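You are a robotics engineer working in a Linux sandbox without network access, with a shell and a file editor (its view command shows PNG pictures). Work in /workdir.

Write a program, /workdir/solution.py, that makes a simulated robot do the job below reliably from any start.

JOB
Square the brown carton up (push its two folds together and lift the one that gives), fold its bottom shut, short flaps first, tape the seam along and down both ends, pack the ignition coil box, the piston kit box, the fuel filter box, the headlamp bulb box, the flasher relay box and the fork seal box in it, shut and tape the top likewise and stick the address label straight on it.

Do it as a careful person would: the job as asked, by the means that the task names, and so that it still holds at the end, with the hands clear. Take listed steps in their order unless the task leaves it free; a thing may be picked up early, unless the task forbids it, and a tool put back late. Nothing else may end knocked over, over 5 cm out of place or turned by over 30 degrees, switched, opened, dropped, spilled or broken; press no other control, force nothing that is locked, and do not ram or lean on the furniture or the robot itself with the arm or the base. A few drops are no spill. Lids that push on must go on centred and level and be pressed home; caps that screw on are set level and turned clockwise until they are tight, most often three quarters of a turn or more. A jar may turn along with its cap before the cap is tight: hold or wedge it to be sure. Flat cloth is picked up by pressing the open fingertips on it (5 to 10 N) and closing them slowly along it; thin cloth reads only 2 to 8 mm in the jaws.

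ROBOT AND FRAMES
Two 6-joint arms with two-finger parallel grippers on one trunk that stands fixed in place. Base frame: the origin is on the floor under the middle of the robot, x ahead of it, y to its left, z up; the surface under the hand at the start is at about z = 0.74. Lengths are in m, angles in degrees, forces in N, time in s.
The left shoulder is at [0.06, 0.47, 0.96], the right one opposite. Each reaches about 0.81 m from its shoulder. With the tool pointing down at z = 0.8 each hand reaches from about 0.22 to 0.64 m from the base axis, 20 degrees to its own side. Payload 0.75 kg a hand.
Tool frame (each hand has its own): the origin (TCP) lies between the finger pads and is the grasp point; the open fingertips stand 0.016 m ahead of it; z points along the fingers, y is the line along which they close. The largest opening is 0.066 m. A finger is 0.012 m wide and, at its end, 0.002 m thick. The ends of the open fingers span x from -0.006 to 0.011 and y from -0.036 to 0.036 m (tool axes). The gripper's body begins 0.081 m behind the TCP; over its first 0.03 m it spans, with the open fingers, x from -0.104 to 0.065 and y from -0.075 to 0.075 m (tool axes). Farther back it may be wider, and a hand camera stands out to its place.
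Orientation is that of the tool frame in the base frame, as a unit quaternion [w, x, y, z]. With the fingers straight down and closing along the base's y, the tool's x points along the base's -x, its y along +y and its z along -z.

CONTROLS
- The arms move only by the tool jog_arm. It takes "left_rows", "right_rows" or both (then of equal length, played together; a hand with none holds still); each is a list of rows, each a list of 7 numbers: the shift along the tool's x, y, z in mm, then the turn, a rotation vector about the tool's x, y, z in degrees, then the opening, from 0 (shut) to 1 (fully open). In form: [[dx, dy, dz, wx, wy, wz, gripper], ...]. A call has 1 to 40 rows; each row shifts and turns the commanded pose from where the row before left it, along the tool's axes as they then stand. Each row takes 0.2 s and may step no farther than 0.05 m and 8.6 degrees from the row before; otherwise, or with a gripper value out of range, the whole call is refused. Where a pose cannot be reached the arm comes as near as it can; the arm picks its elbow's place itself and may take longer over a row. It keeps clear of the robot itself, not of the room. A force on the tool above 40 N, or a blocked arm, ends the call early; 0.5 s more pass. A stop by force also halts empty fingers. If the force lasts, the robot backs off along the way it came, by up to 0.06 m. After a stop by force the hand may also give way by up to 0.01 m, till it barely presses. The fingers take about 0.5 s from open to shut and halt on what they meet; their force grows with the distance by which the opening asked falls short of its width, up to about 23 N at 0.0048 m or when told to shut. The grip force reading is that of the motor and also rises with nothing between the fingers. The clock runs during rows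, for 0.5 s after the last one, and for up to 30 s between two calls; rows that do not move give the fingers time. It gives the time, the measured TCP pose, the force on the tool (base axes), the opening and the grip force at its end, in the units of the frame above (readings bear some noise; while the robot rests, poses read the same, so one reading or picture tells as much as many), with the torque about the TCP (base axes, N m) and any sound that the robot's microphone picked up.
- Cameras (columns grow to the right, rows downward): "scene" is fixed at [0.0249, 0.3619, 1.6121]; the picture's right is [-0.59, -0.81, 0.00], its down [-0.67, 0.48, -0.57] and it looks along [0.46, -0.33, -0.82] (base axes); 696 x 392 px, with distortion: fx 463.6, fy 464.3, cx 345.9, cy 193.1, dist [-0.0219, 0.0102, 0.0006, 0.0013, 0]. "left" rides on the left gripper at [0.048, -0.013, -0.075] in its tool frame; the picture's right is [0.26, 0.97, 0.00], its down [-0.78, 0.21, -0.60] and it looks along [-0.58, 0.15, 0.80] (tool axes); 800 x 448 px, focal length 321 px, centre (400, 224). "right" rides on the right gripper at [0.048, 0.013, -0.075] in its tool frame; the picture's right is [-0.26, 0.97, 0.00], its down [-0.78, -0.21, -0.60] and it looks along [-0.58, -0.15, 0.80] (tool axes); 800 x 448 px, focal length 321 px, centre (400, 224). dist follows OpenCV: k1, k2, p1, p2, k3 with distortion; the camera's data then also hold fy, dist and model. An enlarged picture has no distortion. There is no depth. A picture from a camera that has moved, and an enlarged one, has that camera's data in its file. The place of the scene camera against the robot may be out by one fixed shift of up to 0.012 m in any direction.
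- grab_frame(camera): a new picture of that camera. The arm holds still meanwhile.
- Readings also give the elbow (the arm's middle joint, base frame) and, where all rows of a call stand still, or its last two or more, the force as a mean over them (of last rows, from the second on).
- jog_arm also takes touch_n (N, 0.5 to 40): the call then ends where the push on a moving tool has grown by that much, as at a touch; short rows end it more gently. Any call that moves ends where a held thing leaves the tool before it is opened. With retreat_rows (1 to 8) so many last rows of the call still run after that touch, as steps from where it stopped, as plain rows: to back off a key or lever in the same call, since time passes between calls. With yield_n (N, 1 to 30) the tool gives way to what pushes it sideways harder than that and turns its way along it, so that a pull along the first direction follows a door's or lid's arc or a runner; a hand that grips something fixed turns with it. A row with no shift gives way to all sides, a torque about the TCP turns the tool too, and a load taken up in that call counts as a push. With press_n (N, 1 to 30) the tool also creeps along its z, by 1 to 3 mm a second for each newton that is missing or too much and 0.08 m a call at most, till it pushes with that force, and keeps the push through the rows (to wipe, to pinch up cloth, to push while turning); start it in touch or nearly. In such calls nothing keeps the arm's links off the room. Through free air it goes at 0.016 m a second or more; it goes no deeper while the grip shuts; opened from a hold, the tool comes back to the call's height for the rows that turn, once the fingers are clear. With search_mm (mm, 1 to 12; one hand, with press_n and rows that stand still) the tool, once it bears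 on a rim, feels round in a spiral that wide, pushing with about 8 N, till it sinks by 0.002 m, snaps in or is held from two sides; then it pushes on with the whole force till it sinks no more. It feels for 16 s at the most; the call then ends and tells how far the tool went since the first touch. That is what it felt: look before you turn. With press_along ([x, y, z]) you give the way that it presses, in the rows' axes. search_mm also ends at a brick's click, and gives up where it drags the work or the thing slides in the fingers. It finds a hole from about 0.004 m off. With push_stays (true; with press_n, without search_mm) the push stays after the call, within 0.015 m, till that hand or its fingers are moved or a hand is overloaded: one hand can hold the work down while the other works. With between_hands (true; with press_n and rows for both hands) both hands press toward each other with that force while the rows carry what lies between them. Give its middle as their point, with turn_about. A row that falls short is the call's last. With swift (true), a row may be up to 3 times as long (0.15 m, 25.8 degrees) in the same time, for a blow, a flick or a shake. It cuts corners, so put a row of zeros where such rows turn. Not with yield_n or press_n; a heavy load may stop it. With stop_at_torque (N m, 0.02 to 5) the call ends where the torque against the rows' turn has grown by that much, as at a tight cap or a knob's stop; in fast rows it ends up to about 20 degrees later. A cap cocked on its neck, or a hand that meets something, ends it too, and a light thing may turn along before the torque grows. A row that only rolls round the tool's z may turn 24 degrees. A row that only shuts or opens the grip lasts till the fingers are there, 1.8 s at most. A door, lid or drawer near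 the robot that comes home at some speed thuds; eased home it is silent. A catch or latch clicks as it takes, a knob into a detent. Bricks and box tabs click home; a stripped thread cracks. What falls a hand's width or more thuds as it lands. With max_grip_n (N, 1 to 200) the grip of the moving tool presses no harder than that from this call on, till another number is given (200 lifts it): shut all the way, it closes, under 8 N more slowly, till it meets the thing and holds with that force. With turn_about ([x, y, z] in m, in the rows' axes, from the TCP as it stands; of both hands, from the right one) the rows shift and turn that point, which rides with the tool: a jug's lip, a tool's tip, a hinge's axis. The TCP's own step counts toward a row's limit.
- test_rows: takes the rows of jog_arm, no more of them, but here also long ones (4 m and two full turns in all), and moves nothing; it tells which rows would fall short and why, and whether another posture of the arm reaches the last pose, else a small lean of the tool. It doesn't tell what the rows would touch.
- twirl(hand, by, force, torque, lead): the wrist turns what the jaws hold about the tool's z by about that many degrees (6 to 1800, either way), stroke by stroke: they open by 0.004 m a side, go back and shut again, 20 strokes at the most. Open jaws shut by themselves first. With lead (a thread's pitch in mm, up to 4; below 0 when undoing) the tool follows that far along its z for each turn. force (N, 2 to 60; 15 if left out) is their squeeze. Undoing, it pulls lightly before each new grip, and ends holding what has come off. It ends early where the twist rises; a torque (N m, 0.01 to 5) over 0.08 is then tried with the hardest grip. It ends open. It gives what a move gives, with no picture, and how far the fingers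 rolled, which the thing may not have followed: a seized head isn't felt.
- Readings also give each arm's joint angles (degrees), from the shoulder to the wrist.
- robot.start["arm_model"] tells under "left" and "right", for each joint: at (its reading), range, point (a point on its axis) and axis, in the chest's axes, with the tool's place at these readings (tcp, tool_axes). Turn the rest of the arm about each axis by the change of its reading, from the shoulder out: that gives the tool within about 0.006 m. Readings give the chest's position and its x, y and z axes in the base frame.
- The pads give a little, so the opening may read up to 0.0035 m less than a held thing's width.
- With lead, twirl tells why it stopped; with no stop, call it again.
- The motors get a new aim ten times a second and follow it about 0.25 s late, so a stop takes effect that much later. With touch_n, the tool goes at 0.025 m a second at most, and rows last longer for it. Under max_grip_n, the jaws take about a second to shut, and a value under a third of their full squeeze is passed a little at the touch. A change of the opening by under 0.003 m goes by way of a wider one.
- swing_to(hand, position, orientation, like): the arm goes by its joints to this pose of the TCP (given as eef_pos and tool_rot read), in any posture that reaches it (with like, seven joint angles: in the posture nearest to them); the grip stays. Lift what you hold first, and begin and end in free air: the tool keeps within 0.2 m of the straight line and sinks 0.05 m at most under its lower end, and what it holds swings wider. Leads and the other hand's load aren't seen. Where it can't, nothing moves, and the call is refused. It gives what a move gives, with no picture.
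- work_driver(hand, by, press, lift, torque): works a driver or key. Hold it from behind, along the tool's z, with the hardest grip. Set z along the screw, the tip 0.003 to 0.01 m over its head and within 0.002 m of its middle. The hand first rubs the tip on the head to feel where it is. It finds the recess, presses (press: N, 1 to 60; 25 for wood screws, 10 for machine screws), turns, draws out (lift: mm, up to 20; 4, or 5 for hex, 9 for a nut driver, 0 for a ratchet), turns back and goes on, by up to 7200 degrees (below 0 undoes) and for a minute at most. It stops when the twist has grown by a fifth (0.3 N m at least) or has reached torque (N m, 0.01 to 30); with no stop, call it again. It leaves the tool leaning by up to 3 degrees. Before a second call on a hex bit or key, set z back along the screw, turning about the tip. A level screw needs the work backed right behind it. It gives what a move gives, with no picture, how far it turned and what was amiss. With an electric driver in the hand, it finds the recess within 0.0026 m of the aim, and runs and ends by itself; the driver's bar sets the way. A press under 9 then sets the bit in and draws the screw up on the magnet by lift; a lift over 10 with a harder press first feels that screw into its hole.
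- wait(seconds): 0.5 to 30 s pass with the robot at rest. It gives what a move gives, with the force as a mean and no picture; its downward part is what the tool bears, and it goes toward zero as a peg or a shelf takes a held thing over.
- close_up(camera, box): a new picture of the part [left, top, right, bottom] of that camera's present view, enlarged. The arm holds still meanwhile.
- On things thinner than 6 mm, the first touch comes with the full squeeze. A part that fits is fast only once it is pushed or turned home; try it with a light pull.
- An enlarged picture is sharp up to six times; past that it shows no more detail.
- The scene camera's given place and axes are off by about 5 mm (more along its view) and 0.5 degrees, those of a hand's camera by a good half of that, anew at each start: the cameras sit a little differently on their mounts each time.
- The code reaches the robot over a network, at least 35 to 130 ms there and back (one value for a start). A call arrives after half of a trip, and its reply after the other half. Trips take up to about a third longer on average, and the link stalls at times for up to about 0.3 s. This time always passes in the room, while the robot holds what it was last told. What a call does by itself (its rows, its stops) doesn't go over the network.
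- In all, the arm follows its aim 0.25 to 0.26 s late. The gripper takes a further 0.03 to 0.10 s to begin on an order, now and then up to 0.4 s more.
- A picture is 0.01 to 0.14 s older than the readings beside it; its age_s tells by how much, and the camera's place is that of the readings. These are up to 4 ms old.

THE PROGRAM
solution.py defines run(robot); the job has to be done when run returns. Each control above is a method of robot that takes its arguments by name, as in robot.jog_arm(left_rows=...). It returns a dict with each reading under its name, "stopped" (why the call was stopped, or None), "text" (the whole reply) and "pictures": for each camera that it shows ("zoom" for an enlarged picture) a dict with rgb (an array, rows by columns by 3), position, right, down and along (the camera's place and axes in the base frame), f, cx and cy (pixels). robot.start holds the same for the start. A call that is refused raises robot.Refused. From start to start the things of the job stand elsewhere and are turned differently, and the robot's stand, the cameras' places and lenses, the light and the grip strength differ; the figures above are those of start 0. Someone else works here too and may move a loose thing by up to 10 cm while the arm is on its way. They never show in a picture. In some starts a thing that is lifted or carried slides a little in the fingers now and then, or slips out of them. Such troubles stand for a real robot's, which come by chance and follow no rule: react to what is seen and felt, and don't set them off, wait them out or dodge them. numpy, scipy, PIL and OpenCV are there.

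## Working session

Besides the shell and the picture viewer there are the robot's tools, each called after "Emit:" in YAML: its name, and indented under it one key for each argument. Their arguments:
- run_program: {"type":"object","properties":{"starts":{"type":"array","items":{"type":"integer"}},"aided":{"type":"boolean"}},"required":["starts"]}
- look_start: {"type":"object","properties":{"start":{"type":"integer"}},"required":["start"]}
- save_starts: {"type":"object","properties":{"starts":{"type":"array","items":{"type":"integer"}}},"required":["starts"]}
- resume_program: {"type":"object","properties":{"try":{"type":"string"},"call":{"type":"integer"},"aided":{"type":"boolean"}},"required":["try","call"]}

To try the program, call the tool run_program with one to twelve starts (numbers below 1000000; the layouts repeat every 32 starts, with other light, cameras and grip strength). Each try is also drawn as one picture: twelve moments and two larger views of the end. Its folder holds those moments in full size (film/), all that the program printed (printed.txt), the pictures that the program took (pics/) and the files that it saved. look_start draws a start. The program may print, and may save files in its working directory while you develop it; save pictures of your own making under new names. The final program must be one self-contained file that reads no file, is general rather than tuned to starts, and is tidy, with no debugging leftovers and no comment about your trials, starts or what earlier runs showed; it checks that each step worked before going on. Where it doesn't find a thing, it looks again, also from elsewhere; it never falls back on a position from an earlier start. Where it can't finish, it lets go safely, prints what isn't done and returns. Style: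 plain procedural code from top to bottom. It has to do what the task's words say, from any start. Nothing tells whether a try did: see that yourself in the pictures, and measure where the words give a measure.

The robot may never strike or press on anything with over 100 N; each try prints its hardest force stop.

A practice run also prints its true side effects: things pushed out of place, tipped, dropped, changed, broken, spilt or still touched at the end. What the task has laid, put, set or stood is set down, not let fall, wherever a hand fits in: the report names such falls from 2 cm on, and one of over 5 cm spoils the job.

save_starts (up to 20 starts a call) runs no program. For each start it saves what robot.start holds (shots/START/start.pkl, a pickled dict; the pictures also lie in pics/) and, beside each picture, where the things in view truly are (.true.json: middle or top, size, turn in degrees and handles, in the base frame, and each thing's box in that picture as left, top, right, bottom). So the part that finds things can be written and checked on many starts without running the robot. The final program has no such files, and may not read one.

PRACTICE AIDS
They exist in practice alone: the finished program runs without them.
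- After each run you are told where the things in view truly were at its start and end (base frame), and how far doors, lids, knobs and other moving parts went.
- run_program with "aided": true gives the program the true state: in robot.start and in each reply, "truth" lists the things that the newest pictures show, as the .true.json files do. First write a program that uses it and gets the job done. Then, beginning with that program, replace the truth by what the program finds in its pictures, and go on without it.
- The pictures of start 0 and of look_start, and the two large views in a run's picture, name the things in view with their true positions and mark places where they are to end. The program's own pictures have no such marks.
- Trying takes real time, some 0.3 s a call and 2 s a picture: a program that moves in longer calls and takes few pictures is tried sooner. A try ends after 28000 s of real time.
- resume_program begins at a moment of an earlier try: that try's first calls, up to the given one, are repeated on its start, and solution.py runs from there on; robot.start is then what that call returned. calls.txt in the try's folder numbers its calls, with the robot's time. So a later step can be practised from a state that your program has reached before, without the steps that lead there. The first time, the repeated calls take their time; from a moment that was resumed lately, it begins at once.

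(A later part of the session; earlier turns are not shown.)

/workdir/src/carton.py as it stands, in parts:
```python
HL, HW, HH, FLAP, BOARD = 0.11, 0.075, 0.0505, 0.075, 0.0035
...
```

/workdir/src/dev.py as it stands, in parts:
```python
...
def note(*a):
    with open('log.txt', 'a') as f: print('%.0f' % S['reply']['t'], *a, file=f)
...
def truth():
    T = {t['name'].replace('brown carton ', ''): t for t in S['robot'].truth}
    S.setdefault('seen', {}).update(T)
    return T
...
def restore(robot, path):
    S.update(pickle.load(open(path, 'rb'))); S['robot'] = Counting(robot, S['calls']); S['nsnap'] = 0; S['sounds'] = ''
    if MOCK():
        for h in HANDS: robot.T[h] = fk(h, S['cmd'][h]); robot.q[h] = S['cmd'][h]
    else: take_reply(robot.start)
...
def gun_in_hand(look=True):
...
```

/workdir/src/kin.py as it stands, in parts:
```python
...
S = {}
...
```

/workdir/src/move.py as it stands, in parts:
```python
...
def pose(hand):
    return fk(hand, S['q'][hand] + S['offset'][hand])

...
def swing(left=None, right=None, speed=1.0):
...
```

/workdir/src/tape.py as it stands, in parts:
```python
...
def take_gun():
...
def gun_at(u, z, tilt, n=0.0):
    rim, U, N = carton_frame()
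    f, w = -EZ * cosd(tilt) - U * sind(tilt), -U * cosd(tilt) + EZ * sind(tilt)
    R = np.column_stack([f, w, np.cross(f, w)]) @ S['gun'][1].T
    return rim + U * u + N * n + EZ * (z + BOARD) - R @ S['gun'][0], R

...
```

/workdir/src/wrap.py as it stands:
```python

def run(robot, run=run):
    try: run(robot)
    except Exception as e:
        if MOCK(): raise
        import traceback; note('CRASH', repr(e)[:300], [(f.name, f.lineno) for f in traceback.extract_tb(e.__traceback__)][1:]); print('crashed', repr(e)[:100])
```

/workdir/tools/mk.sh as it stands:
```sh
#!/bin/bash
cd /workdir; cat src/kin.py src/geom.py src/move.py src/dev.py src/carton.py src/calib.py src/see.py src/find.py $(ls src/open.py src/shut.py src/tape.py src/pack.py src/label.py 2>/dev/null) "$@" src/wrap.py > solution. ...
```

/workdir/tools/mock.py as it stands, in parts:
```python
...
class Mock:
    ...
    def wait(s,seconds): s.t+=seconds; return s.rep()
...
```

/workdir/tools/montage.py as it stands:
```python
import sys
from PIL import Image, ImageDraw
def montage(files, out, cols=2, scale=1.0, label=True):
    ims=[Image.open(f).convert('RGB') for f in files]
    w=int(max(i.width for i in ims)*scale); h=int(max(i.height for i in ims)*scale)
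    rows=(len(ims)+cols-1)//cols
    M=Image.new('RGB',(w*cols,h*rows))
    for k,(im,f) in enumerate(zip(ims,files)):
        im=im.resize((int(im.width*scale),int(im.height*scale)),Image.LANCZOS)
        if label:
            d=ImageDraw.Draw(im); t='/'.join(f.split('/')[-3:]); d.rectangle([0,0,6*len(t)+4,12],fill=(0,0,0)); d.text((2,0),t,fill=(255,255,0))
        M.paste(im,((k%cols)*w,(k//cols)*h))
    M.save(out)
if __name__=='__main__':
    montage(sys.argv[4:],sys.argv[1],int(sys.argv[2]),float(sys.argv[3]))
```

```bash
cd /workdir && cat src/open.py src/shut.py; sed -n '/^551 GUN/,$p' runs/081_start7/log.txt | head -40 | cut -c1-230
```

```text
FLAT_PLACE = np.array([0.486, -0.05, -91])

def feel_down(hand, at, start):
    """Lowers the hand in small steps till it bears on something; gives the height at which it stands then."""
    for z in np.arange(start, start - 0.025, -0.002):
        move(**{hand: at(z)}, speed=0.03)
        above = (pose(hand)[0] - aimed(hand)[0])[2]
        if MOCK() and z < 0.001: return 0.0 #dev
        if above > 0.0028:
            note('felt down', hand, round((z + above) * 1e3, 1)) #dev
            return z + above
    raise Trouble('the %s hand feels nothing under it' % hand)

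def slide_flat(middle, K, goal):
    """Both hands' fingertips press on the flat carton and take it along."""
    end = np.append(goal[:2], middle[2]), turned(EZ, goal[2])
    halfway = between((middle, K), end, 0.5)[1]

    def at(hand, t, z):
        side, (place, axes) = np.sign(SHOULDER[hand][1]), between((middle, K), end, t)
        return tip(place + axes @ halfway.T @ [-0.03, 0.1 * side, z], tool([0.25, -0.25 * side, -1], -EX), 0)

    for hand in HANDS:
        swing(**{hand: [at(hand, 0, 0.08), at(hand, 0, 0), at(hand, 1, 0)]})
    move(**{h: at(h, 0, 0.02) for h in HANDS}, speed=0.1)
    move(**{h: [at(h, 0, 0.012)] * 3 for h in HANDS}, speed=0.04, push={h: -EZ * 6 for h in HANDS})
    move(**{h: [at(h, t, 0.012) for t in np.linspace(0, 1, 7)] for h in HANDS}, speed=0.05,
         push={h: unit(at(h, 1, 0)[0] - at(h, 0.8, 0)[0]) * 1.5 - EZ * 6 for h in HANDS})
    rep('slid') #dev
    move(**{h: [pose(h)] * 2 for h in HANDS}, push={h: -EZ * 3 for h in HANDS})
    move(**{h: shifted(aimed(h), EZ * 0.08) for h in HANDS}, speed=0.1)
    park('right')
    S['where']['flat carton'] = goal

def place_flat():
    for _ in range(4):
        middle, K = see_flat()
        off = S['where']['flat carton'] - FLAT_PLACE
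        off[2] = nearest_turn(off[2], 0, 360)
        if -0.007 < off[0] < 0.014 and abs(off[1]) < 0.035 and -7 < off[2] < 5:
            return middle - K[:, 0] * HW, K
        slide_flat(middle, K, FLAT_PLACE + [0, np.clip(off[1], -0.025, 0.025), 0])
    raise Trouble('the flat carton does not slide to its place')

def pinning(flat, v, z, u=0.022):
    """The left fingertips, shut, at the edge of the lower layer."""
    middle, K = flat
    R = K @ tool([0, sind(48), -cosd(48)], EX)
    return tip(middle + K @ [u, v, z] + R[:, 1] * 0.002 * np.sign(R[2, 1]), R)

def hooking(flat, u, z, v=-0.108, lean=22):
    """The right hand, open, with the pad of its outer finger facing the fold."""
    middle, K = flat
    R = K @ tool([-sind(lean), 0, -cosd(lean)], -EY)
    return tip(middle + K @ [u, v, z] + R[:, 1] * MAX_OPENING / 2, R, 1)

def fold_at(flat, angle):
    s, c = sind(angle), cosd(angle)
    return hooking(flat, 0.11 + 0.142 * c + 0.003 * s - 0.015 * s * c, 0.002 + 0.148 * sind(angle - 2) - 0.015 * s,
                   -0.108 + 0.03 * np.clip((angle - 40) / 50, 0, 1), 22 + 0.2 * max(angle - 15, 0))

def pin_lower_layer(flat):
    """The lower layer juts out a little: the left fingertips nudge the upper layer's edge and go down along it."""
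    height = 0.0055
    for edge in (-0.12, -0.117, -0.114, -0.111):
        move(left=[pinning(flat, edge - 0.017, height + 0.004), pinning(flat, edge - 0.017, height), pinning(flat, edge - 0.013, height)], speed=0.03)
        settle('left', tolerance=0.0007)
        where = lambda: ((pose('left')[0] - pinning(flat, 0, 0, 0)[0]) @ flat[1] * 1e3).round(1) #dev
        w0 = where() #dev
        move(left=pinning(flat, edge, height), speed=0.02)
        w1 = where() #dev
        move(left=[pinning(flat, edge, 0.002), pinning(flat, edge + 0.001, 0), pinning(flat, edge, -0.005, 0.02)], speed=0.02)
        level = (pose('left')[0] - pinning(flat, edge, 0)[0])[2]
        rep('pinned %s %s %s' % (w0, w1, where()), ['left']) #dev
        if 0.0015 < level < 0.0052 or MOCK(): #dev
            return edge #dev
        if 0.0015 < level < 0.0052:
            return edge
        move(left=pinning(flat, edge, level + 0.005), speed=0.03)
        height += 0.0012 * np.sign(0.0035 - level)
    move(left=pinning(flat, -0.14, 0.06), speed=0.1)

def lift_fold(flat):
    """With the lower layer held down, the right hand pushes one fold toward the other and lifts it; gives where the carton then lies."""
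    swing(left=[pinning(flat, -0.137, 0.08), pinning(flat, -0.137, 0)], right=[hooking(flat, 0.272, 0.1), hooking(flat, 0.272, 0), fold_at(flat, 138)])
    move(left=pinning(flat, -0.137, 0.015), right=hooking(flat, 0.272, 0.015), speed=0.1)
    lower = shifted(flat, EZ * feel_down('left', lambda z: pinning(flat, -0.137, z), 0.007))
    upper = shifted(flat, EZ * feel_down('right', lambda z: hooking(flat, 0.272, z), 0.007))
    S['table'] = min(lower[0][2], upper[0][2])
    move(right=hooking(upper, 0.272, 0.003), speed=0.03)
    edge = pin_lower_layer(lower)
    if edge is None:
        move(right=hooking(upper, 0.272, 0.08), speed=0.1)
        return None
    lower, upper = (shifted(layer, flat[1][:, 1] * (edge + 0.124)) for layer in (lower, upper))
    move(right=hooking(upper, 0.268, 0.003), speed=0.03)
    settle('right')
    upper = shifted(upper, flat[1][:, 0] * -0.002)
    move(right=hooking(upper, 0.25, 0.003), speed=0.02)
    move(right=[fold_at(upper, angle) for angle in (6, 10, 15)], speed=0.03)
    move(left=[pinning(lower, -0.111, -0.005, 0.02), pinning(lower, -0.115, -0.01, -0.01)], speed=0.02)
    rep('lifted', pic=flat[0]) #dev
    return upper

def hold_again(flat, angle):
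    outside = shifted(fold_at(flat, angle), flat[1] @ [0.05, 0, 0.003])
    swing(left=[pinning(flat, -0.155, 0.05), pinning(flat, -0.115, 0, 0)], right=[shifted(outside, EZ * 0.06), fold_at(flat, 138)])
    move(left=[pinning(flat, -0.14, 0.012, 0), pinning(flat, -0.112, 0.008, 0), pinning(flat, -0.115, -0.011, 0)], right=outside, speed=0.05)

def fold_past_square(flat, angle):
    """Card springs back, so the walls go well past upright and stay there for a while."""
    move(right=[fold_at(flat, a) for a in np.linspace(angle, 90, 16)], speed=0.06)
    move(left=pinning(flat, -0.115, -0.011, 0), speed=0.03)
    move(right=[fold_at(flat, a) for a in np.linspace(90, 139, 10)], speed=0.08)
    take_reply(S['robot'].wait(seconds=6))
    rep('sheared', pic=True) #dev
    move(right=[fold_at(flat, a) for a in np.linspace(139, 88, 7)], speed=0.1)
    move(right=[shifted(fold_at(flat, 88), flat[1] @ by) for by in ([0.06, 0, 0.003], [0.1, 0, 0.02])], speed=0.1)
    move(left=[pinning(flat, *at) for at in ((-0.118, 0.009, 0), (-0.155, 0.05, 0), (-0.165, 0.17, -0.2))], speed=0.1)

def square_up():
    shear = 90
    for _ in range(6):
        if shear > 70:
            S['solids'] = []
            flat, angle = lift_fold(place_flat()), 15
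            if flat is None:
                continue
        else:
            flat, angle = (middle, K), 90 - shear
            hold_again(flat, angle)
        fold_past_square(flat, angle)
        S['solids'] = [(flat[0] + flat[1] @ [0.02, 0, HW], flat[1], np.array([0.14, HH + FLAP, HW + BOARD]))]
        middle, K, shear = see_tube(*flat)
        if shear < 8:
            return middle, K, shear
        S['where']['flat carton'][:2] = (middle + K[:, 0] * HW)[:2]
    raise Trouble('the flat carton does not open')

def stand_up(middle, K, shear):
    """The right hand takes the upper bottom flap and stands the carton on its top flaps."""
    corner = np.array([sind(shear), 0, cosd(shear)]) * (HW + BOARD / 2)
    centre = middle + EZ * BOARD / 2 + K @ corner
    hold = lambda centre, K, back=0.0, opening=0: (centre + K @ (corner - EY * (HH + FLAP - 0.022 + back)), K @ tool(EY, EX), opening)
    B = turned(EZ, TAPING_PLACE[2])
    end, upright = np.append(TAPING_PLACE[:2], S['table'] + HH + FLAP), B @ turned(EX, -90)
    carry = [hold(centre + EZ * 0.04, K), hold(np.array([0.45, -0.05, 0.91]), K @ turned(EX, -30)),
             hold(np.array([0.385, -0.07, 0.91]), turned(EZ, -29) @ K @ turned(EX, -76)), hold(end + EZ * 0.03, upright)]
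    swing(right=[hold(centre + EZ * 0.035, K, 0.085, 1)] + carry)
    move(right=hold(centre, K, 0.05, 1))
    move(right=hold(centre, K, 0, 0.8), speed=0.08)
    grip(right=0, rows=4)
    rep('pinch') #dev
    S['solids'] = []
    move(right=carry, speed=0.12)
    move(right=hold(end - EZ * 0.002, upright), speed=0.04)
    rep('down') #dev
    grip(right=0.5)
    move(right=hold(end, upright, 0.07, 0.5), speed=0.1)
    S['carton'], S['shear'] = (end + EZ * HH, B), shear
    keep_clear_of_carton()

def fold_short_flap(hand):
    """One hand's fingertips fold the flap on its end well past level, while the other hand holds the other end."""
    rim, U, N = carton_frame()
    lever, other, s = 0.045, HANDS[hand == 'left'], 1 if hand == 'left' else -1

    def pad(angle, shift=0.0):
        lean = 20 - 7 * np.clip((angle - 30) / 60, 0, 1)
        R = turned(N, 12 * (s > 0)) @ tool(-EZ * cosd(lean) + N * s * sind(lean), -N * s)
        return tip(rim + U * (shift + s * (HL - 0.0015 - lever * sind(angle) + 0.0055 * cosd(angle))) + N * s * 0.02
                   + EZ * (lever * cosd(angle) + BOARD * sind(angle) - 0.003), R)

    if hand == 'left':
        clamp = rim - U * (HL + BOARD / 2) + turned(EZ, -S['shear']) @ N * 0.028 + EZ * 0.006, tool(-EZ, N)
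        away, around, holding = (*shifted(clamp, EZ * 0.095), 0.7), (*clamp, 0.7), (*clamp, 0)
    else:
        away, around, holding = brace(other, 0.025, -0.011), brace(other, 0.002), brace(other)
    swing(**{other: [away, holding]})
    swing(**{hand: [pad(-20, s * 0.018), pad(125)]})
    mock_free('near', 'far') #dev
    move(**{hand: pad(-20), other: around}, speed=0.08)
    move(**{other: [holding] * 4})
    rep('holding', pic=rim) #dev
    shift = 0.0
    for angle in (0, 25, 50, 75, 100, 125):
        force = (0.15 + 0.0006 * angle) / lever * (0.6 if angle < 10 else 1)
        move(**{hand: [pad(angle - 12, shift), pad(angle, shift)], other: holding}, speed=0.05,
             push={hand: -(U * s * cosd(angle) + EZ * sind(angle)) * force, other: U * s * max(0, cosd(angle)) * force * 0.8})
        shift = (pose(other)[0] - aimed(other)[0]) @ U
        rep('fold %d' % angle) #dev
    take_reply(S['robot'].wait(seconds=3))
    rep('folded', pic=rim) #dev
    move(**{hand: [pad(100, shift), shifted(pad(65, shift), EZ * 0.005), shifted(pad(30, shift + s * 0.02), EZ * 0.01)], other: holding}, speed=0.1)
    move(**{other: [around] * 3 + [away]}, speed=0.1)
    keep_clear_of_carton(near=70, far=70 * (s < 0))
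    rep('released') #dev

def fold_short_flaps():
    for hand in HANDS:
        see_carton()
        fold_short_flap(hand)

def on_long_flap(hand, angle, over, pitch, lift=0.0, shift=0.0):
    rim, U, N = carton_frame()
    inward, along, skew = (N, 0.05, 20) if hand == 'left' else (-N, -0.035, -22)
    R = tool((inward * cosd(skew) - U * sind(skew)) * cosd(pitch) - EZ * sind(pitch), -EZ)
    p = rim + EZ * lift + U * along + inward * (shift - HW) + turned(np.cross(EZ, inward), angle) @ (EZ * (FLAP + min(over, 0)) - inward * BOARD)
    return p - R @ [0.0085 + 0.194 * max(over, 0), 0, 0.016 - max(over, 0)], R, 0

def holding(skew, pitch, opening, across):
    rim, U, N = carton_frame()
    R = tool((N * cosd(skew) - U * sind(skew)) * cosd(pitch) - EZ * sind(pitch), -EZ)
    return rim + EZ * BOARD + U * 0.062 + N * across - R @ [0.0085, opening * MAX_OPENING / 2, 0.016], R, opening

def press_long_flap(hand, steps):
    inward = carton_frame()[2] * (1 if hand == 'left' else -1)
    for angle, over, pitch, force in steps:
        move(**{hand: on_long_flap(hand, angle, over, pitch)}, speed=0.06, push={hand: -EZ * force + inward * 2 * (angle < 70)})
        rep('%s %d' % (hand, angle)) #dev

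def fold_long_flaps():
    see_carton()
    rim, U, N = carton_frame()
    flap = on_long_flap
    wedge = tip(rim + N * 0.028, tool(-N * cosd(72) - EZ * sind(72), -EZ), 1)
    across = holding(70, 50, 0.6, -0.02)
    by_the_edge = [(angle, 0.018, pitch, force) for angle, pitch, force in ((0, 0, 7), (15, 0, 11), (30, 0, 12), (45, 3, 10), (62, 14, 8))]
    swing(right=shifted(wedge, EZ * 0.05), left=[flap('left', 0, 0.03, 0, 0.02), flap('left', 90, -0.012, 30), across])
    mock_free('near', 'far', 'left') #dev
    move(right=shifted(wedge, EZ * 0.03), left=flap('left', 0, 0.02, 0, 0.002), speed=0.1)
    move(right=shifted(wedge, -EZ * 0.008), speed=0.04, push={'right': -EZ * 6})
    rep('shorts down', pic=True) #dev
    press_long_flap('left', by_the_edge)
    move(left=[flap('left', 45, 0.018, 3, 0.002), flap('left', 25, 0.018, 0, 0.012), flap('left', 10, 0.0, 20, 0.012, -0.012), flap('left', 15, -0.017, 35)], speed=0.1)
    press_long_flap('left', [(angle, -0.017, 35, force) for angle, force in ((35, 3), (55, 5), (75, 7), (90, 13))])
    grip(right=0.4)
    move(right=shifted(wedge[:2], EZ * 0.06 + N * 0.01 - U * 0.01), speed=0.1)
    rep('out', pic=True) #dev
    keep_clear_of_carton(90, 0, 90, 90)
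    mock_free('near', 'far', 'left', 'body') #dev
    swing(right=[flap('right', 0, 0.03, 0, 0.02), flap('right', 84, 0.018, 35)])
    mock_free('near', 'far', 'left', 'body', 'right') #dev
    move(right=flap('right', 0, 0.02, 0, 0.002), speed=0.06)
    press_long_flap('right', by_the_edge + [(74, 0.018, 26, 9), (84, 0.018, 36, 14)])
    move(left=[flap('left', 90, -0.017, 35, 0.02), shifted(across, EZ * 0.02), shifted(across, EZ * 0.006)], speed=0.1)
    move(left=across, speed=0.04, push={'left': -EZ * 20})
    move(right=[shifted(flap('right', 84, 0.018, 36), EZ * 0.02), flap('right', 90, -0.02, 36, 0.08)], speed=0.1)
    keep_clear_of_carton(90, 90, 90, 90)
    mock_free('near', 'far', 'left', 'body', 'right') #dev
    rep('held', pic=rim) #dev
551 GUN hh[-25  -5 -20] incl 46 pry -1 | hh[-33   5 -16] incl 46 pry 0 | hh[-33   4 -15] incl 46 pry 0
567 stopped stopped in row 8 (right hand): the force on the tool changed by as much as was asked; the commanded pose now lies on the row's line, as far along as t
572 gun back l e[-4 0 -1] F[1 0 0] w66 r e[2 0 0] F[-1 0 1] w43 ([0.46, 0.05, 0.742], -90.0, 0) 
572    red tape gun {'centre': [0.425, -0.309, 0.769], 'yaw': 3.0, 'tilt': 0, 'foot_top_z': [0.74, 0.798], 'handles': [[0.333, -0.331, 0.769]]}
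583 locate piston kit box 1.97 False (1,-1,-1.0)
591 check 0.0 1.92 [ 0. -7.] (1,-8,-1.0)
597 locate piston kit box 2.01 False (1,-1,-1.0)
604 check 0.0 1.83 [ 0. -7.] (1,-8,-1.0)
611 locate piston kit box 2.11 False (1,-1,-1.0)
617 check 0.0 1.87 [-1. -7.] (-0,-8,-1.0)
624 locate piston kit box 2.08 False (1,-1,-1.0)
631 check 0.0 1.8 [ 0. -7.] (1,-8,-1.0)
637 locate piston kit box 2.07 False (1,-1,-1.0)
644 check 0.0 1.88 [ 0. -7.] (1,-8,-1.0)
651 locate piston kit box 2.06 False (1,-1,-1.0)
657 check 0.0 1.8 [-1. -7.] (-0,-8,-1.0)
659 TROUBLE the piston kit box cannot be picked up
662 locate fuel filter box 2.22 False (0,-1,0.0)
672 check 0.0 1.96 [24. -5.] (-3,7,0.0)
681 locate fuel filter box 2.24 False (0,-1,0.0)
689 check 0.0 1.93 [-2.  7.] (-2,6,0.0)
697 locate fuel filter box 2.23 False (0,-2,0.0)
705 check 0.0 1.85 [-2.  9.] (-2,6,0.0)
714 locate fuel filter box 2.25 False (0,-2,0.0)
722 check 0.0 1.88 [-2.  9.] (-2,6,0.0)
730 locate fuel filter box 2.24 False (0,-2,0.0)
738 check 0.0 1.91 [-2.  9.] (-2,6,0.0)
747 locate fuel filter box 2.22 False (0,-2,0.0)
755 check 0.0 1.92 [-1.  8.] (-1,6,0.0)
756 TROUBLE the fuel filter box cannot be picked up
763 locate flasher relay box 2.23 False (-0,-2,-1.0)
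772 check 0.0 1.72 [-1.  8.] (-1,6,3.0)
782 locate flasher relay box 2.23 False (-0,-2,-1.0)
791 check 0.0 1.71 [-1.  8.] (-1,6,3.0)
800 locate flasher relay box 2.21 False (-0,-2,1.0)
809 check 0.0 1.69 [-1.  9.] (-2,7,-1.0)
818 locate flasher relay box 2.25 False (-0,-2,-1.0)
827 check 0.0 1.62 [-1.  9.] (-2,7,-1.0)
836 locate flasher relay box 2.23 False (-0,-2,-1.0)
845 check 0.0 1.67 [-1. 10.] (-1,8,3.0)
```

```bash
cd /workdir && grep -h calibrated runs/081_start{3,4,6,7,10,12,17,18}/log.txt | grep -v CHECK | cut -c1-330; for s in 3 6 12 18; do echo == $s; grep -E 'check|gripped|jaws|over ' runs/081_start$s/log.txt | cut -c1-150; done; ls runs/081_start3 | head -20
```

```text
149 calibrated [6, 89, 122, 110, 74, 79, 110, 117, 124, 91, 87, 58, 0, 238, 170, 119, 179, 185, 178, 178, 133, 129, 229, 199] [[-0.0, 0.0, 0.1, 0.0, -0.3, 0.8], [-1.0, -0.2, 0.1, 2.8, -0.0, 0.6]] [0.2 0.2 0.3 1.2 1.  0.6]
155 calibrated [25, 145, 227, 151, 148, 116, 191, 161, 152, 88, 127, 138, 44, 204, 250, 256, 147, 234, 218, 197, 209, 143, 191, 146] [[1.2, -0.5, 0.1, -2.6, 1.3, 2.1], [1.1, -0.2, -0.0, -2.1, -0.4, -0.2]] [0.2 0.3 0.2 0.8 0.8 0.7]
152 calibrated [30, 160, 195, 172, 94, 154, 205, 216, 197, 110, 176, 68, 0, 90, 137, 105, 52, 110, 160, 156, 113, 99, 108, 42] [[-1.3, 0.4, -0.9, 4.4, 1.4, -2.4], [1.3, 0.2, -0.4, -2.7, -0.6, 3.0]] [0.3 0.4 0.4 1.2 1.4 1. ]
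157 calibrated [15, 130, 152, 100, 86, 107, 188, 175, 186, 110, 117, 63, 10, 173, 175, 149, 79, 142, 236, 182, 138, 124, 163, 88] [[-1.3, 1.1, -0.5, 2.8, -0.1, -2.7], [1.2, 1.1, -0.4, -4.5, 1.2, 1.8]] [0.4 0.6 0.4 1.5 1.2 1.5]
155 calibrated [22, 167, 183, 98, 122, 108, 222, 193, 191, 100, 139, 100, 22, 204, 226, 194, 127, 226, 258, 243, 198, 180, 215, 100] [[0.2, -0.2, -0.2, 0.1, 0.8, -5.7], [0.5, 0.3, -0.8, -0.7, 0.1, 6.8]] [0.3 0.3 0.4 1.3 1.1 0.9]
151 calibrated [32, 177, 211, 169, 152, 164, 303, 280, 254, 156, 166, 164, 12, 186, 256, 274, 123, 223, 258, 238, 253, 162, 168, 138] [[0.0, 0.3, -0.4, -1.8, -1.8, 1.9], [0.0, 0.4, -0.3, -1.9, 1.3, -4.6]] [0.2 0.3 0.2 0.9 0.8 0.9]
157 calibrated [10, 161, 178, 126, 96, 104, 228, 211, 195, 108, 141, 121, 1, 162, 173, 167, 109, 200, 149, 168, 168, 123, 178, 170] [[0.1, -0.3, -0.4, -1.3, -1.7, -0.2], [-0.8, -0.6, -0.4, 1.4, 0.2, -3.9]] [0.3 0.3 0.3 1.5 1.5 1.3]
153 calibrated [45, 137, 200, 159, 97, 194, 273, 255, 247, 166, 191, 90, 0, 199, 169, 153, 147, 127, 187, 182, 154, 136, 189, 169] [[-1.3, 0.6, -0.2, 4.0, -1.4, -0.9], [-1.2, 0.2, 0.2, 3.4, -1.3, 2.9]] [0.1 0.3 0.2 1.4 0.8 0.8]
== 3
460 jaws 0.69 [45.75  -0.    -0.002] hh[-22  -1 -21] incl 45 pry -1
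615 check 0.0 2.02 [-1. -2.] (-1,-3,0.0)
619 gripped piston kit box 0.0543 0.055
621 check 0.05 1.42 [ 2. -2.] (1,-2,-1.0)
625 over piston kit box 0.0543
659 check 0.0 2.2 [0. 2.] (1,1,1.0)
663 gripped fuel filter box 0.0346 0.036
666 check 0.05 1.63 [3. 1.] (2,1,-1.0)
670 over fuel filter box 0.0346
714 check 0.0 2.2 [-0. -1.] (1,-3,0.0)
718 gripped flasher relay box 0.0379 0.04
720 check 0.05 0.82 [-14. -46.] (-13,-46,88.0)
725 over flasher relay box 0.0379
758 check 0.0 2.29 [0. 1.] (0,0,1.0)
762 gripped headlamp bulb box 0.0357 0.038
764 check 0.05 1.87 [0. 4.] (-0,3,-1.0)
768 over headlamp bulb box 0.0357
803 check 0.0 1.74 [-1.  2.] (0,1,0.0)
807 gripped ignition coil box 0.0496 0.05
809 check 0.05 1.36 [-2. 10.] (-1,8,0.0)
813 over ignition coil box 0.0496
848 check 0.0 2.25 [-1.  0.] (0,0,0.0)
852 gripped fork seal box 0.042 0.044
854 check 0.05 1.38 [2. 2.] (1,2,0.0)
859 over fork seal box 0.042
1064 jaws 0.7 [46.25  -0.    -0.003] hh[-24  -1 -20] incl 46 pry -1
1200 over r e[-1 1 0] F[1 1 -1] w0 ([0.435, 0.014, 0.792], -36.0, 90) bt90 lt90 ft90 rt90 rw87 fb90
== 6
450 jaws 0.68 [45.25  -0.003 -0.001] hh[-24   0 -24] incl 46 pry -1
603 check 0.0 2.1 [-1.  4.] (-0,7,0.0)
608 gripped piston kit box 0.0542 0.055
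610 check 0.05 0.96 [30.  6.] (30,9,0.0)
614 over piston kit box 0.0542
653 check 0.0 2.3 [ 2. -5.] (1,-0,1.0)
657 gripped fuel filter box 0.0346 0.036
660 check 0.05 1.41 [-1. -8.] (2,-4,2.0)
664 over fuel filter box 0.0346
695 check 0.0 2.39 [ 1. -5.] (2,-0,0.0)
699 gripped flasher relay box 0.0382 0.04
701 check 0.05 1.84 [ 2. -6.] (2,-2,0.0)
714 over flasher relay box 0.0382
749 check 0.0 2.3 [ 1. -4.] (1,1,1.0)
753 gripped headlamp bulb box 0.0361 0.038
756 check 0.05 2.19 [ 1. -4.] (2,-0,1.0)
760 over headlamp bulb box 0.0361
796 check 0.0 1.68 [ 2. -2.] (2,0,0.0)
800 gripped ignition coil box 0.0496 0.05
803 check 0.05 1.39 [-4.  8.] (-2,12,2.0)
807 over ignition coil box 0.0496
846 check 0.0 2.04 [-0. -4.] (1,0,2.0)
850 gripped fork seal box 0.042 0.044
852 check 0.05 1.74 [ 1. -3.] (2,1,1.0)
857 over fork seal box 0.042
1055 jaws 0.71 [45.71  -0.002 -0.002] hh[-23   1 -23] incl 47 pry -1
1189 over r e[-1 0 1] F[0 0 -1] w0 ([0.429, 0.013, 0.792], -35.0, 90) bt90 lt90 ft90 rt90 rw87
== 12
467 jaws 0.66 [44.06  -0.001 -0.001] hh[-27   5 -18] incl 44 pry -0
622 check 0.0 1.66 [ 0. -1.] (7,-5,-1.0)
626 gripped piston kit box 0.0543 0.055
629 check 0.05 1.13 [ 0. -2.] (7,-5,-3.0)
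632 over piston kit box 0.0543
671 check 0.0 2.27 [-1.  1.] (6,-4,0.0)
675 gripped fuel filter box 0.035 0.036
678 check 0.05 1.77 [ 1. -6.] (7,-10,0.0)
681 over fuel filter box 0.035
712 check 0.0 2.27 [-1.  1.] (4,-5,2.0)
716 gripped flasher relay box 0.0384 0.04
718 check 0.05 1.77 [-2.  4.] (3,-3,0.0)
731 over flasher relay box 0.0384
763 check 0.0 2.32 [0. 1.] (6,-3,0.0)
768 gripped headlamp bulb box 0.0361 0.038
770 check 0.05 2.25 [0. 0.] (6,-6,0.0)
774 over headlamp bulb box 0.0361
816 check 0.0 1.97 [0. 0.] (6,-6,-1.0)
821 gripped ignition coil box 0.0496 0.05
823 check 0.05 1.48 [-5. 10.] (4,2,0.0)
828 over ignition coil box 0.0496
865 check 0.0 2.33 [-1.  0.] (5,-5,-1.0)
869 gripped fork seal box 0.042 0.044
871 check 0.05 1.95 [ 1. -1.] (6,-6,-1.0)
876 over fork seal box 0.042
1082 jaws 0.67 [44.75  -0.003 -0.001] hh[-29   5 -19] incl 45 pry -1
1218 over r e[0 1 0] F[0 0 0] w0 ([0.431, 0.019, 0.792], -35.0, 90) lt90 bt90 ft90 rt90 rw87
== 18
461 jaws 0.65 [45.5   -0.001 -0.   ] hh[-25   3 -23] incl 47 pry -1
618 check 0.0 1.56 [ 1. -1.] (5,1,-3.0)
622 gripped piston kit box 0.0544 0.055
624 check 0.05 1.13 [ 2. -3.] (6,1,1.0)
629 over piston kit box 0.0544
665 check 0.0 2.25 [0. 2.] (3,4,0.0)
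670 gripped fuel filter box 0.0349 0.036
672 check 0.05 1.78 [ 1. -2.] (5,-3,1.0)
676 over fuel filter box 0.0349
714 check 0.0 2.25 [0. 2.] (3,4,0.0)
718 gripped flasher relay box 0.038 0.04
721 check 0.05 1.62 [0. 7.] (3,9,-2.0)
729 over flasher relay box 0.038
764 check 0.0 1.39 [23. 53.] (4,3,0.0)
778 check 0.0 2.26 [-0.  2.] (4,4,0.0)
782 gripped headlamp bulb box 0.0361 0.038
785 check 0.05 2.07 [2. 4.] (3,3,0.0)
789 over headlamp bulb box 0.0361
819 check 0.0 1.81 [-1.  1.] (3,3,-1.0)
823 gripped ignition coil box 0.0496 0.05
826 check 0.05 1.36 [-2.  9.] (2,12,2.0)
830 over ignition coil box 0.0496
862 check 0.0 2.27 [-1.  0.] (4,2,1.0)
866 gripped fork seal box 0.0421 0.044
869 check 0.05 1.74 [ 0. -1.] (4,1,1.0)
874 over fork seal box 0.0421
1079 jaws 0.66 [44.43  -0.002 -0.002] hh[-24   3 -27] incl 45 pry -1
1207 over r e[-3 1 1] F[1 1 0] w0 ([0.433, 0.011, 0.792], -37.0, 90) bt90 lt90 ft90 rt90 rw88
calls.txt
ck_calibrated.pkl
ck_packed.pkl
ck_shut0.pkl
ck_shut1.pkl
ck_stood.pkl
ck_taped0.pkl
ck_taped1.pkl
ck_turned.pkl
film
film.png
log.txt
pics
printed.txt
rec.pkl
s001_lifted.jpg
s002_sheared.jpg
s003_holding.jpg
s004_folded.jpg
s005_holding.jpg
```

```bash
cd /workdir && tail -22 runs/081_start10/log.txt | cut -c1-330; tail -8 runs/081_start10/calls.txt | cut -c1-300; ls runs/081_start10 | tail; ls runs/081_start10/film
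```

```text
392 left 35 l e[-1 -1 -4] F[-1 -1 -2] w0 r e[-2 -1 -4] F[-1 -2 -1] w61 ([0.438, 0.003, 0.866], 147.0, 90) fb38 rb93 lb95 rw87
393 left 55 l e[0 1 -3] F[0 -4 -5] w0 r e[-2 -1 -5] F[-1 -2 -1] w61 ([0.438, 0.003, 0.866], 147.0, 90) fb57 rb93 lb95 rw87
394 left 75 l e[1 2 -4] F[1 -3 -5] w0 r e[-2 -1 -5] F[-1 -2 -1] w61 ([0.438, 0.003, 0.866], 147.0, 90) rb93 fb78 lb95 rw87
395 left 90 l e[2 2 0] F[0 -1 -11] w0 r e[-2 -1 -5] F[-1 -2 0] w61 ([0.437, 0.003, 0.866], 147.0, 90) rb93 fb90 lb95 rw87
398 out l e[2 2 0] F[-1 0 -11] w0 r e[-1 0 -1] F[0 -1 1] w27 ([0.437, 0.003, 0.866], 147.0, 90) rb90 fb90 rw87 lb90
405 right 0 l e[2 2 0] F[0 0 -11] w0 r e[0 2 4] F[-1 -1 -8] w0 ([0.437, 0.003, 0.866], 147.0, 90) rb90 fb90 rw87 lb90
406 right 15 l e[2 2 0] F[0 0 -11] w0 r e[0 2 4] F[0 0 -9] w0 ([0.437, 0.003, 0.866], 147.0, 90) rb90 fb90 bb13 rw87 lb90
407 right 30 l e[0 0 0] F[-1 1 -10] w0 r e[0 3 0] F[0 -1 -9] w0 ([0.434, -0.002, 0.866], 147.0, 90) rb90 fb90 bb34 lb90 rw87
408 right 45 l e[-1 0 0] F[-1 2 -10] w0 r e[-1 2 -6] F[-1 -2 -4] w0 ([0.432, -0.005, 0.866], 147.0, 90) rb90 fb90 bb52 lb90 rw87
410 right 62 l e[0 0 0] F[-1 1 -10] w0 r e[-2 1 -6] F[2 2 -3] w0 ([0.434, -0.003, 0.866], 147.0, 90) rb90 fb90 bb67 lb90 rw87
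411 right 74 l e[0 0 0] F[0 1 -11] w0 r e[-3 0 -4] F[1 1 -5] w0 ([0.434, -0.002, 0.866], 147.0, 90) rb90 fb90 lb90 bb77 rw87
412 right 84 l e[0 0 0] F[0 1 -10] w0 r e[-1 2 0] F[0 -1 -10] w0 ([0.436, 0.001, 0.866], 147.0, 90) rb90 fb90 lb90 bb83 rw87
418 held l e[-1 2 -1] F[4 -7 -24] w40 r e[0 -2 -3] F[2 2 -1] w0 ([0.437, 0.003, 0.866], 147.0, 90) rb90 rw87 fb90 bb90 lb90
430 carton 0.97 [  0.394  -0.056 146.61    0.72   90.     91.14   91.08   90.36 ] off (1,4,-0.4) shear 2 rb90 fb90 bb90 lb90
430 CHECKPOINT shut0 call 233
435 locate tape gun 1.82 0.98 (2,2,0.6)
441 at handle l e[-1 3 -1] F[5 -8 -25] w40 r e[-1 -1 -2] F[0 0 4] w43 ([0.437, 0.004, 0.866], 147.0, 90) rb90 rw87 fb90 bb90 lb90
445 light grip l e[-1 3 -1] F[5 -9 -25] w40 r e[-2 -1 -3] F[-1 -1 7] w22 ([0.437, 0.004, 0.866], 147.0, 90) rb90 rw87 fb90 bb90 lb90
448 drooped hh[-27   2 -21] incl 46 pry -1 l e[-1 3 -1] F[5 -9 -25] w40 r e[-2 1 -4] F[-1 -1 6] w22 ([0.437, 0.004, 0.866], 147.0, 90) rb90 rw87 fb90 bb90 lb90
451 SOUND heard: thud
458 stopped stopped in row 35 (right hand): the held thing left the tool; the commanded pose is now the measured one
460 CRASH Slipped('a thing has slipped out of the fingers') [('run', 1602), ('job', 1558), ('shut_and_tape', 1549), ('tape_seam', 1505), ('swing', 342), ('play', 231)]
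239 444.9 s jog_arm
240 448.1 s jog_arm
241 448.1 s grab_frame
242 449.6 s jog_arm
243 451.0 s jog_arm
244 458.5 s jog_arm
245 459.4 s swing_to
246 460.2 s swing_to
s003_holding.jpg
s004_folded.jpg
s005_holding.jpg
s006_folded.jpg
s007_shorts_down.jpg
s008_out.jpg
s009_held.jpg
s010_.jpg
solution.py
views.pkl
00_0s.png
01_26s.png
02_54s.png
03_81s.png
04_109s.png
05_138s.png
06_176s.png
07_223s.png
08_256s.png
09_324s.png
10_398s.png
11_460s.png
```

View /workdir/runs/081_start10/film.png

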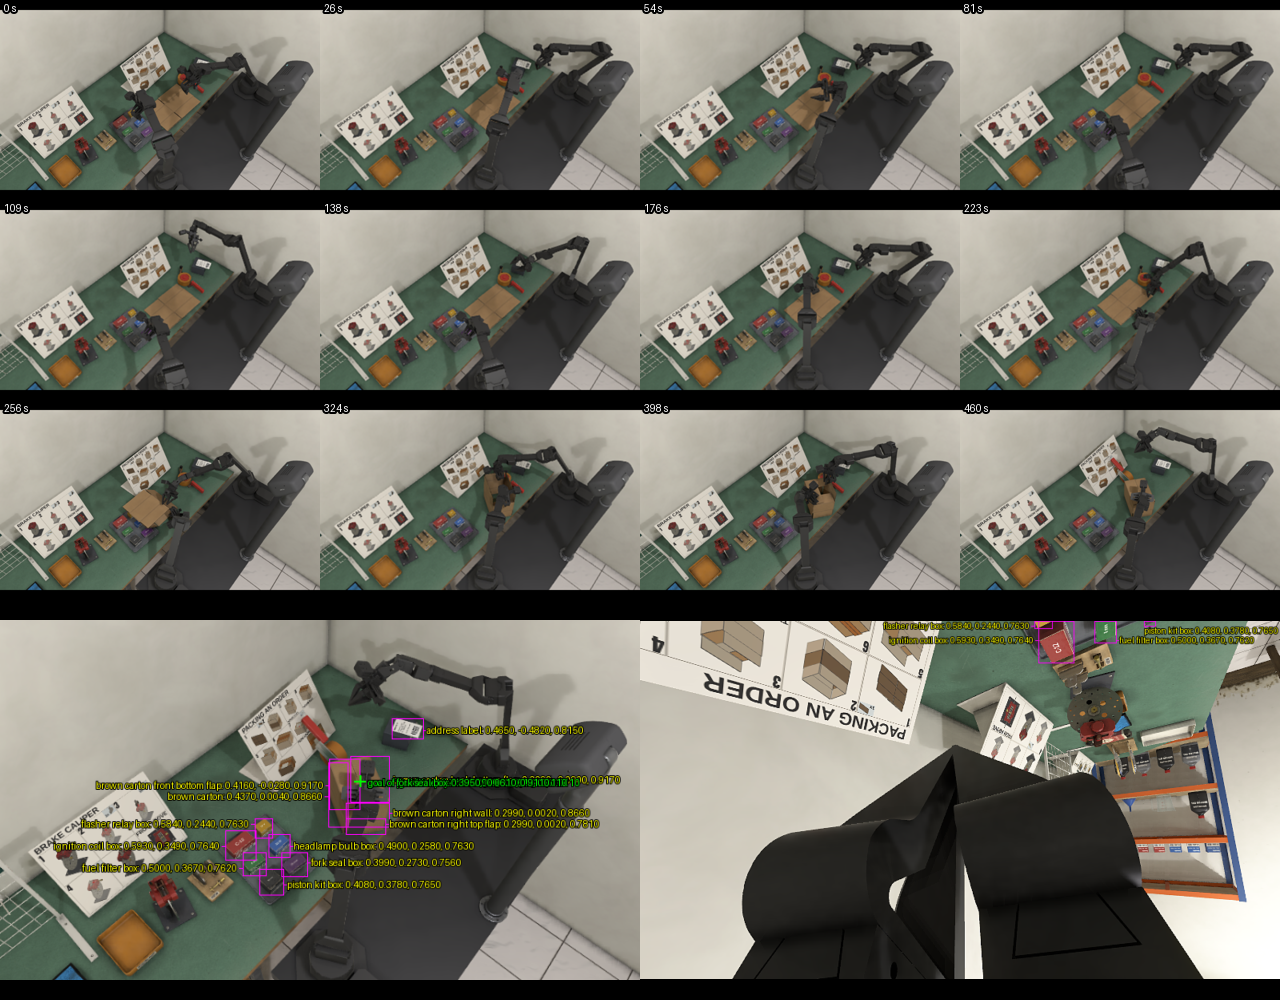

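View /workdir/runs/081_start3/film.png

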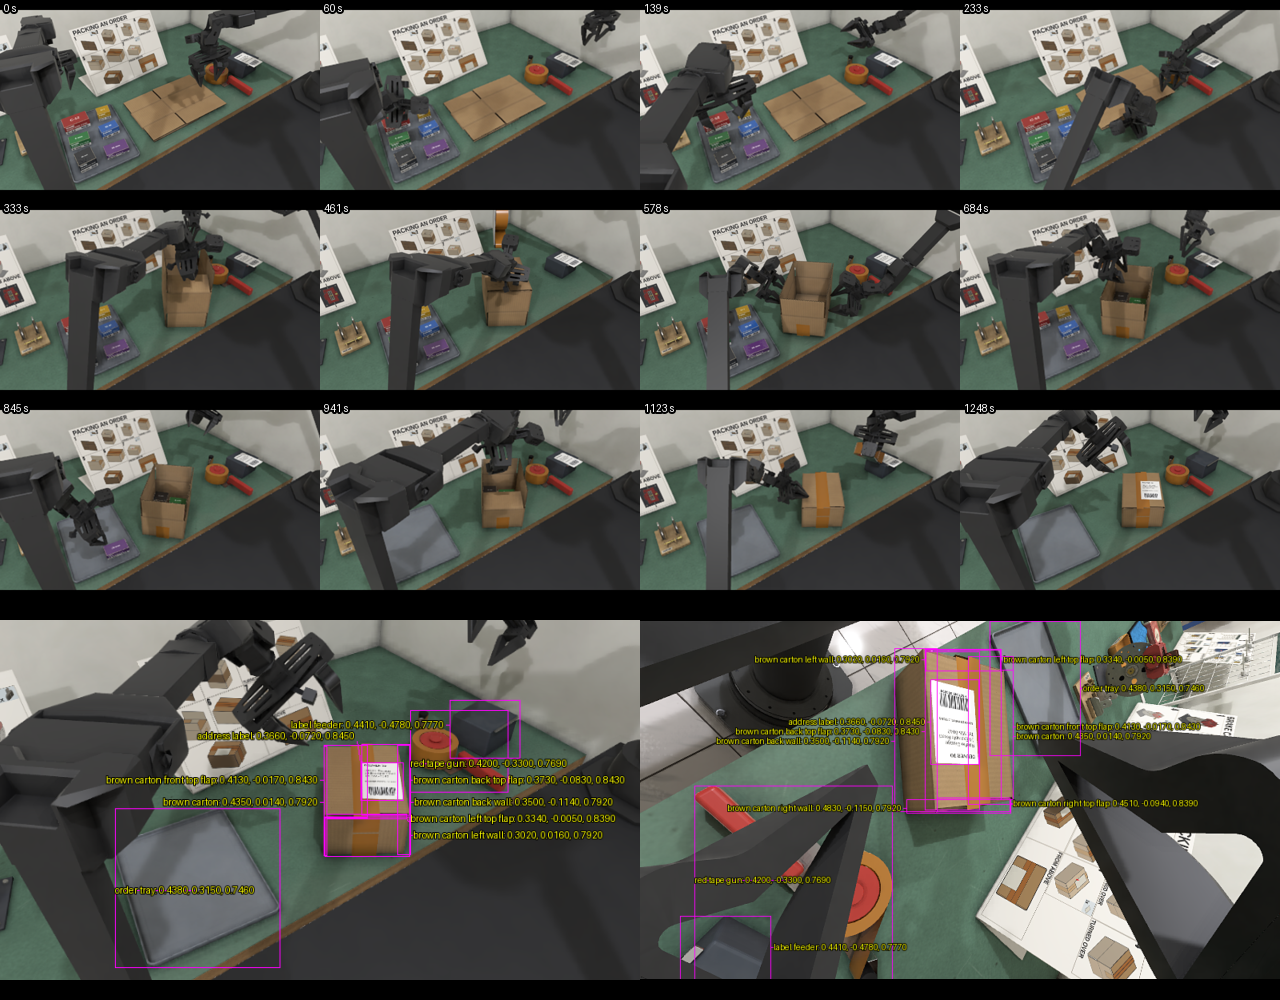

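```bash
cd /workdir && ls runs/081_start10/pics | tail -12; ls runs/080_start17/pics | tail -6; tail -8 runs/080_start17/log.txt | cut -c1-250; tail -8 runs/080_start17/calls.txt; python3 - <<'E'
import cv2,glob
fs=sorted(glob.glob('runs/081_start10/pics/*.png'))[-6:]
print(fs)
E
```

```text
249_scene.json
249_scene.png
262_zoom.json
262_zoom.png
266_right.json
266_right.png
269_right.json
269_right.png
272_right.json
272_right.png
278_scene.json
278_scene.png
261_right.json
261_right.png
264_right.json
264_right.png
267_right.json
267_right.png
428 held l e[-1 2 0] F[4 -6 -23] w40 r e[-2 2 -3] F[-1 -2 4] w0 ([0.437, 0.006, 0.866], 148.0, 90) rb90 fb90 rw89 bb90 lb90
441 carton 0.97 [  0.401  -0.058 147.6    -0.64   91.08   91.14   90.     90.78 ] off (6,-0,-0.4) shear 1 rb90 fb90 bb90 lb90
441 CHECKPOINT shut0 call 227
445 locate tape gun 1.86 0.98 (4,-1,-0.2)
454 at handle l e[-1 2 0] F[4 -7 -24] w40 r e[-2 0 0] F[0 0 0] w43 ([0.437, 0.007, 0.866], 148.0, 90) rb90 fb90 rw89 bb90 lb90
458 light grip l e[-1 2 0] F[4 -7 -24] w40 r e[-2 0 -1] F[-1 0 4] w22 ([0.437, 0.007, 0.866], 148.0, 90) rb90 fb90 rw89 bb90 lb90
462 stopped stopped in row 13 (right hand): the held thing left the tool; the commanded pose is now the measured one
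464 CRASH Trouble('stopped in row 13 (right hand): the held thing left the tool; the commanded pose is now the measured one') [('run', 1522), ('shut_and_tape', 1511), ('take_gun', 1391), ('move', 249), ('play', 228)]
229 445.2 s wait
230 445.4 s grab_frame
231 452.8 s jog_arm
232 454.5 s jog_arm
233 458.1 s jog_arm
234 461.8 s jog_arm
235 462.6 s swing_to
236 463.5 s swing_to
['runs/081_start10/pics/249_scene.png', 'runs/081_start10/pics/262_zoom.png', 'runs/081_start10/pics/266_right.png', 'runs/081_start10/pics/269_right.png', 'runs/081_start10/pics/272_right.png', 'runs/081_start10/pics/278_scene.png']
```

```bash
cd /workdir && python3 tools/montage.py view/a.png 2 1.0 runs/081_start10/pics/272_right.png runs/081_start10/pics/278_scene.png runs/081_start10/film/11_460s.png runs/080_start17/film/11_*.png; cat runs/081_start10/printed.txt | tail -5
```

```text
crashed Slipped('a thing has slipped out of the fingers')
```

View /workdir/view/a.png

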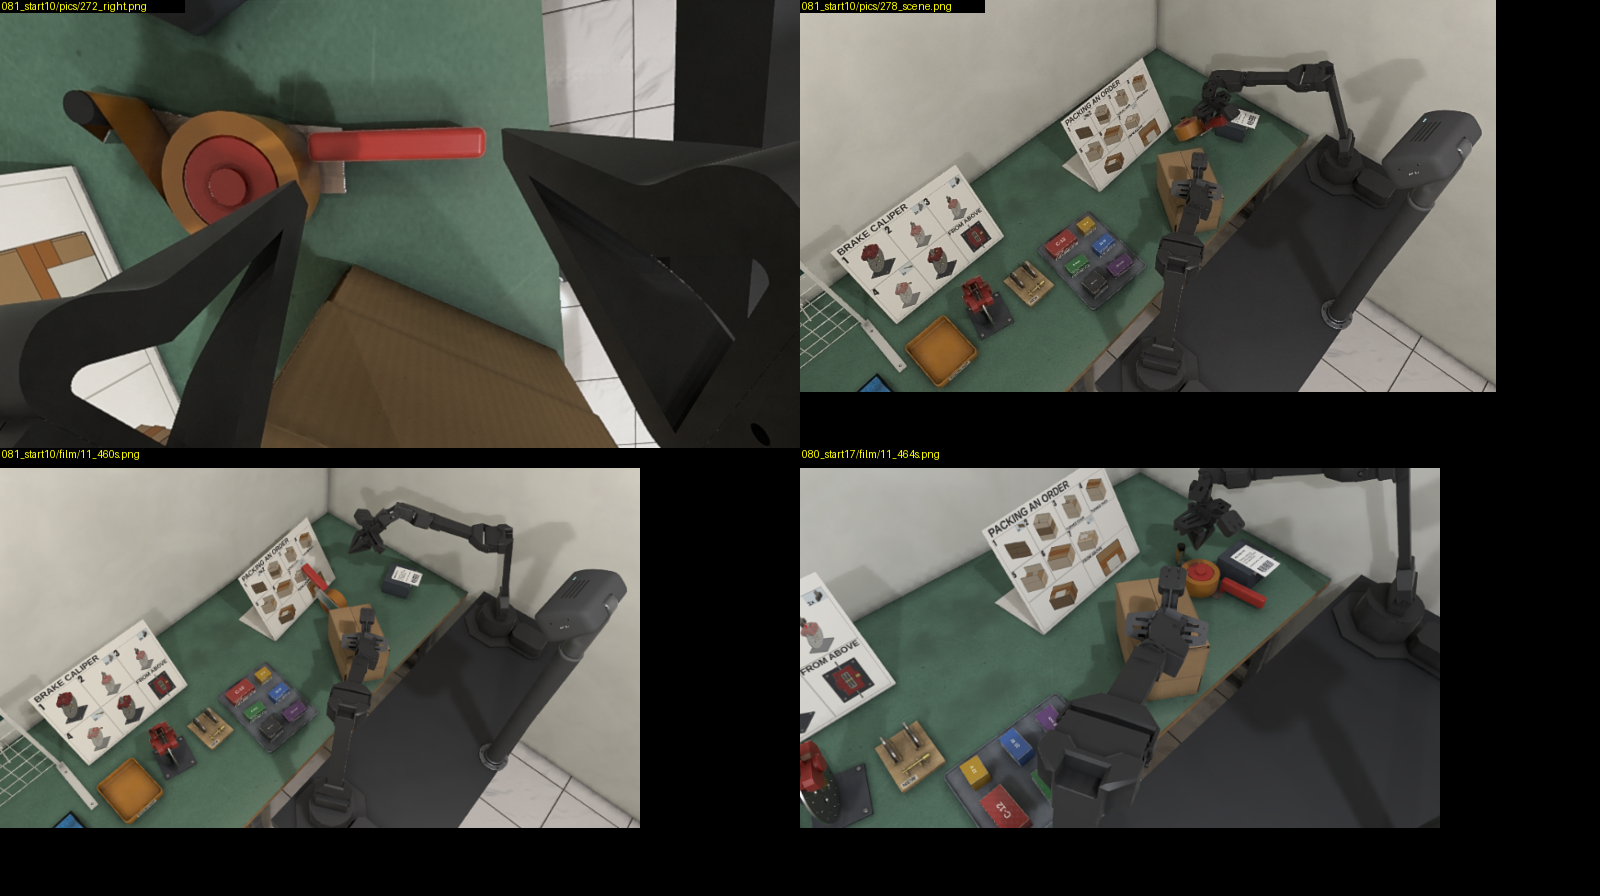

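```bash
cd /workdir && grep -l "left the tool" runs/*/log.txt | tr '\n' ' '; echo; grep -c "drooped" runs/*/log.txt | grep -v ':0' | tr '\n' ' ' | sed 's/runs\///g; s/\/log.txt//g'; echo; cat > exp/e55.py <<'E'
def run(robot):
    global send
    restore(robot, '/workdir/runs/081_start10/ck_shut0.pkl')
    take_gun()
    whole = send
    def send(rows, **o):
        n = len(rows['right'])
        for k in range(0, n, 3):
            r = whole({h: v[k:k + 3] for h, v in rows.items()}, **o)
            if r is not None: return r
            gun_in_hand(); p, R = pose('right'); note(k + 3, n, S['inhand'], p, R[:, 2], S['reply']['right_grip_width'], S['reply']['right_force'], truth().get('red tape gun', {}).get('centre'))
    end = HL + BOARD
    try:
        swing(right=[gun_at(-0.1, 0.04, 0), gun_at(-end - 0.035, -0.04, -25), gun_at(0, 0, 0), gun_at(end, 0, 55)], speed=0.7)
    except Slipped: note('slipped')
    for k in range(5):
        robot.wait(seconds=2); gun_in_hand(); note(S['inhand'])
E
tools/mk.sh exp/e55.py
```

```text
runs/044_start3/log.txt runs/050_start3/log.txt runs/080_start17/log.txt runs/081_start10/log.txt 
061_start3:1 068_start3:1 070_start3:3 078_start0:1 078_start1:1 078_start12:1 078_start17:1 078_start3:1 078_start5:1 080_start10:1 080_start12:1 080_start18:2 080_start3:1 080_start4:2 080_start6:2 080_start7:2 081_start10:1 081_start12:2 081_start17:6 081_start18:2 081_start3:2 081_start4:6 081_start6:2 081_start7:6 
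```

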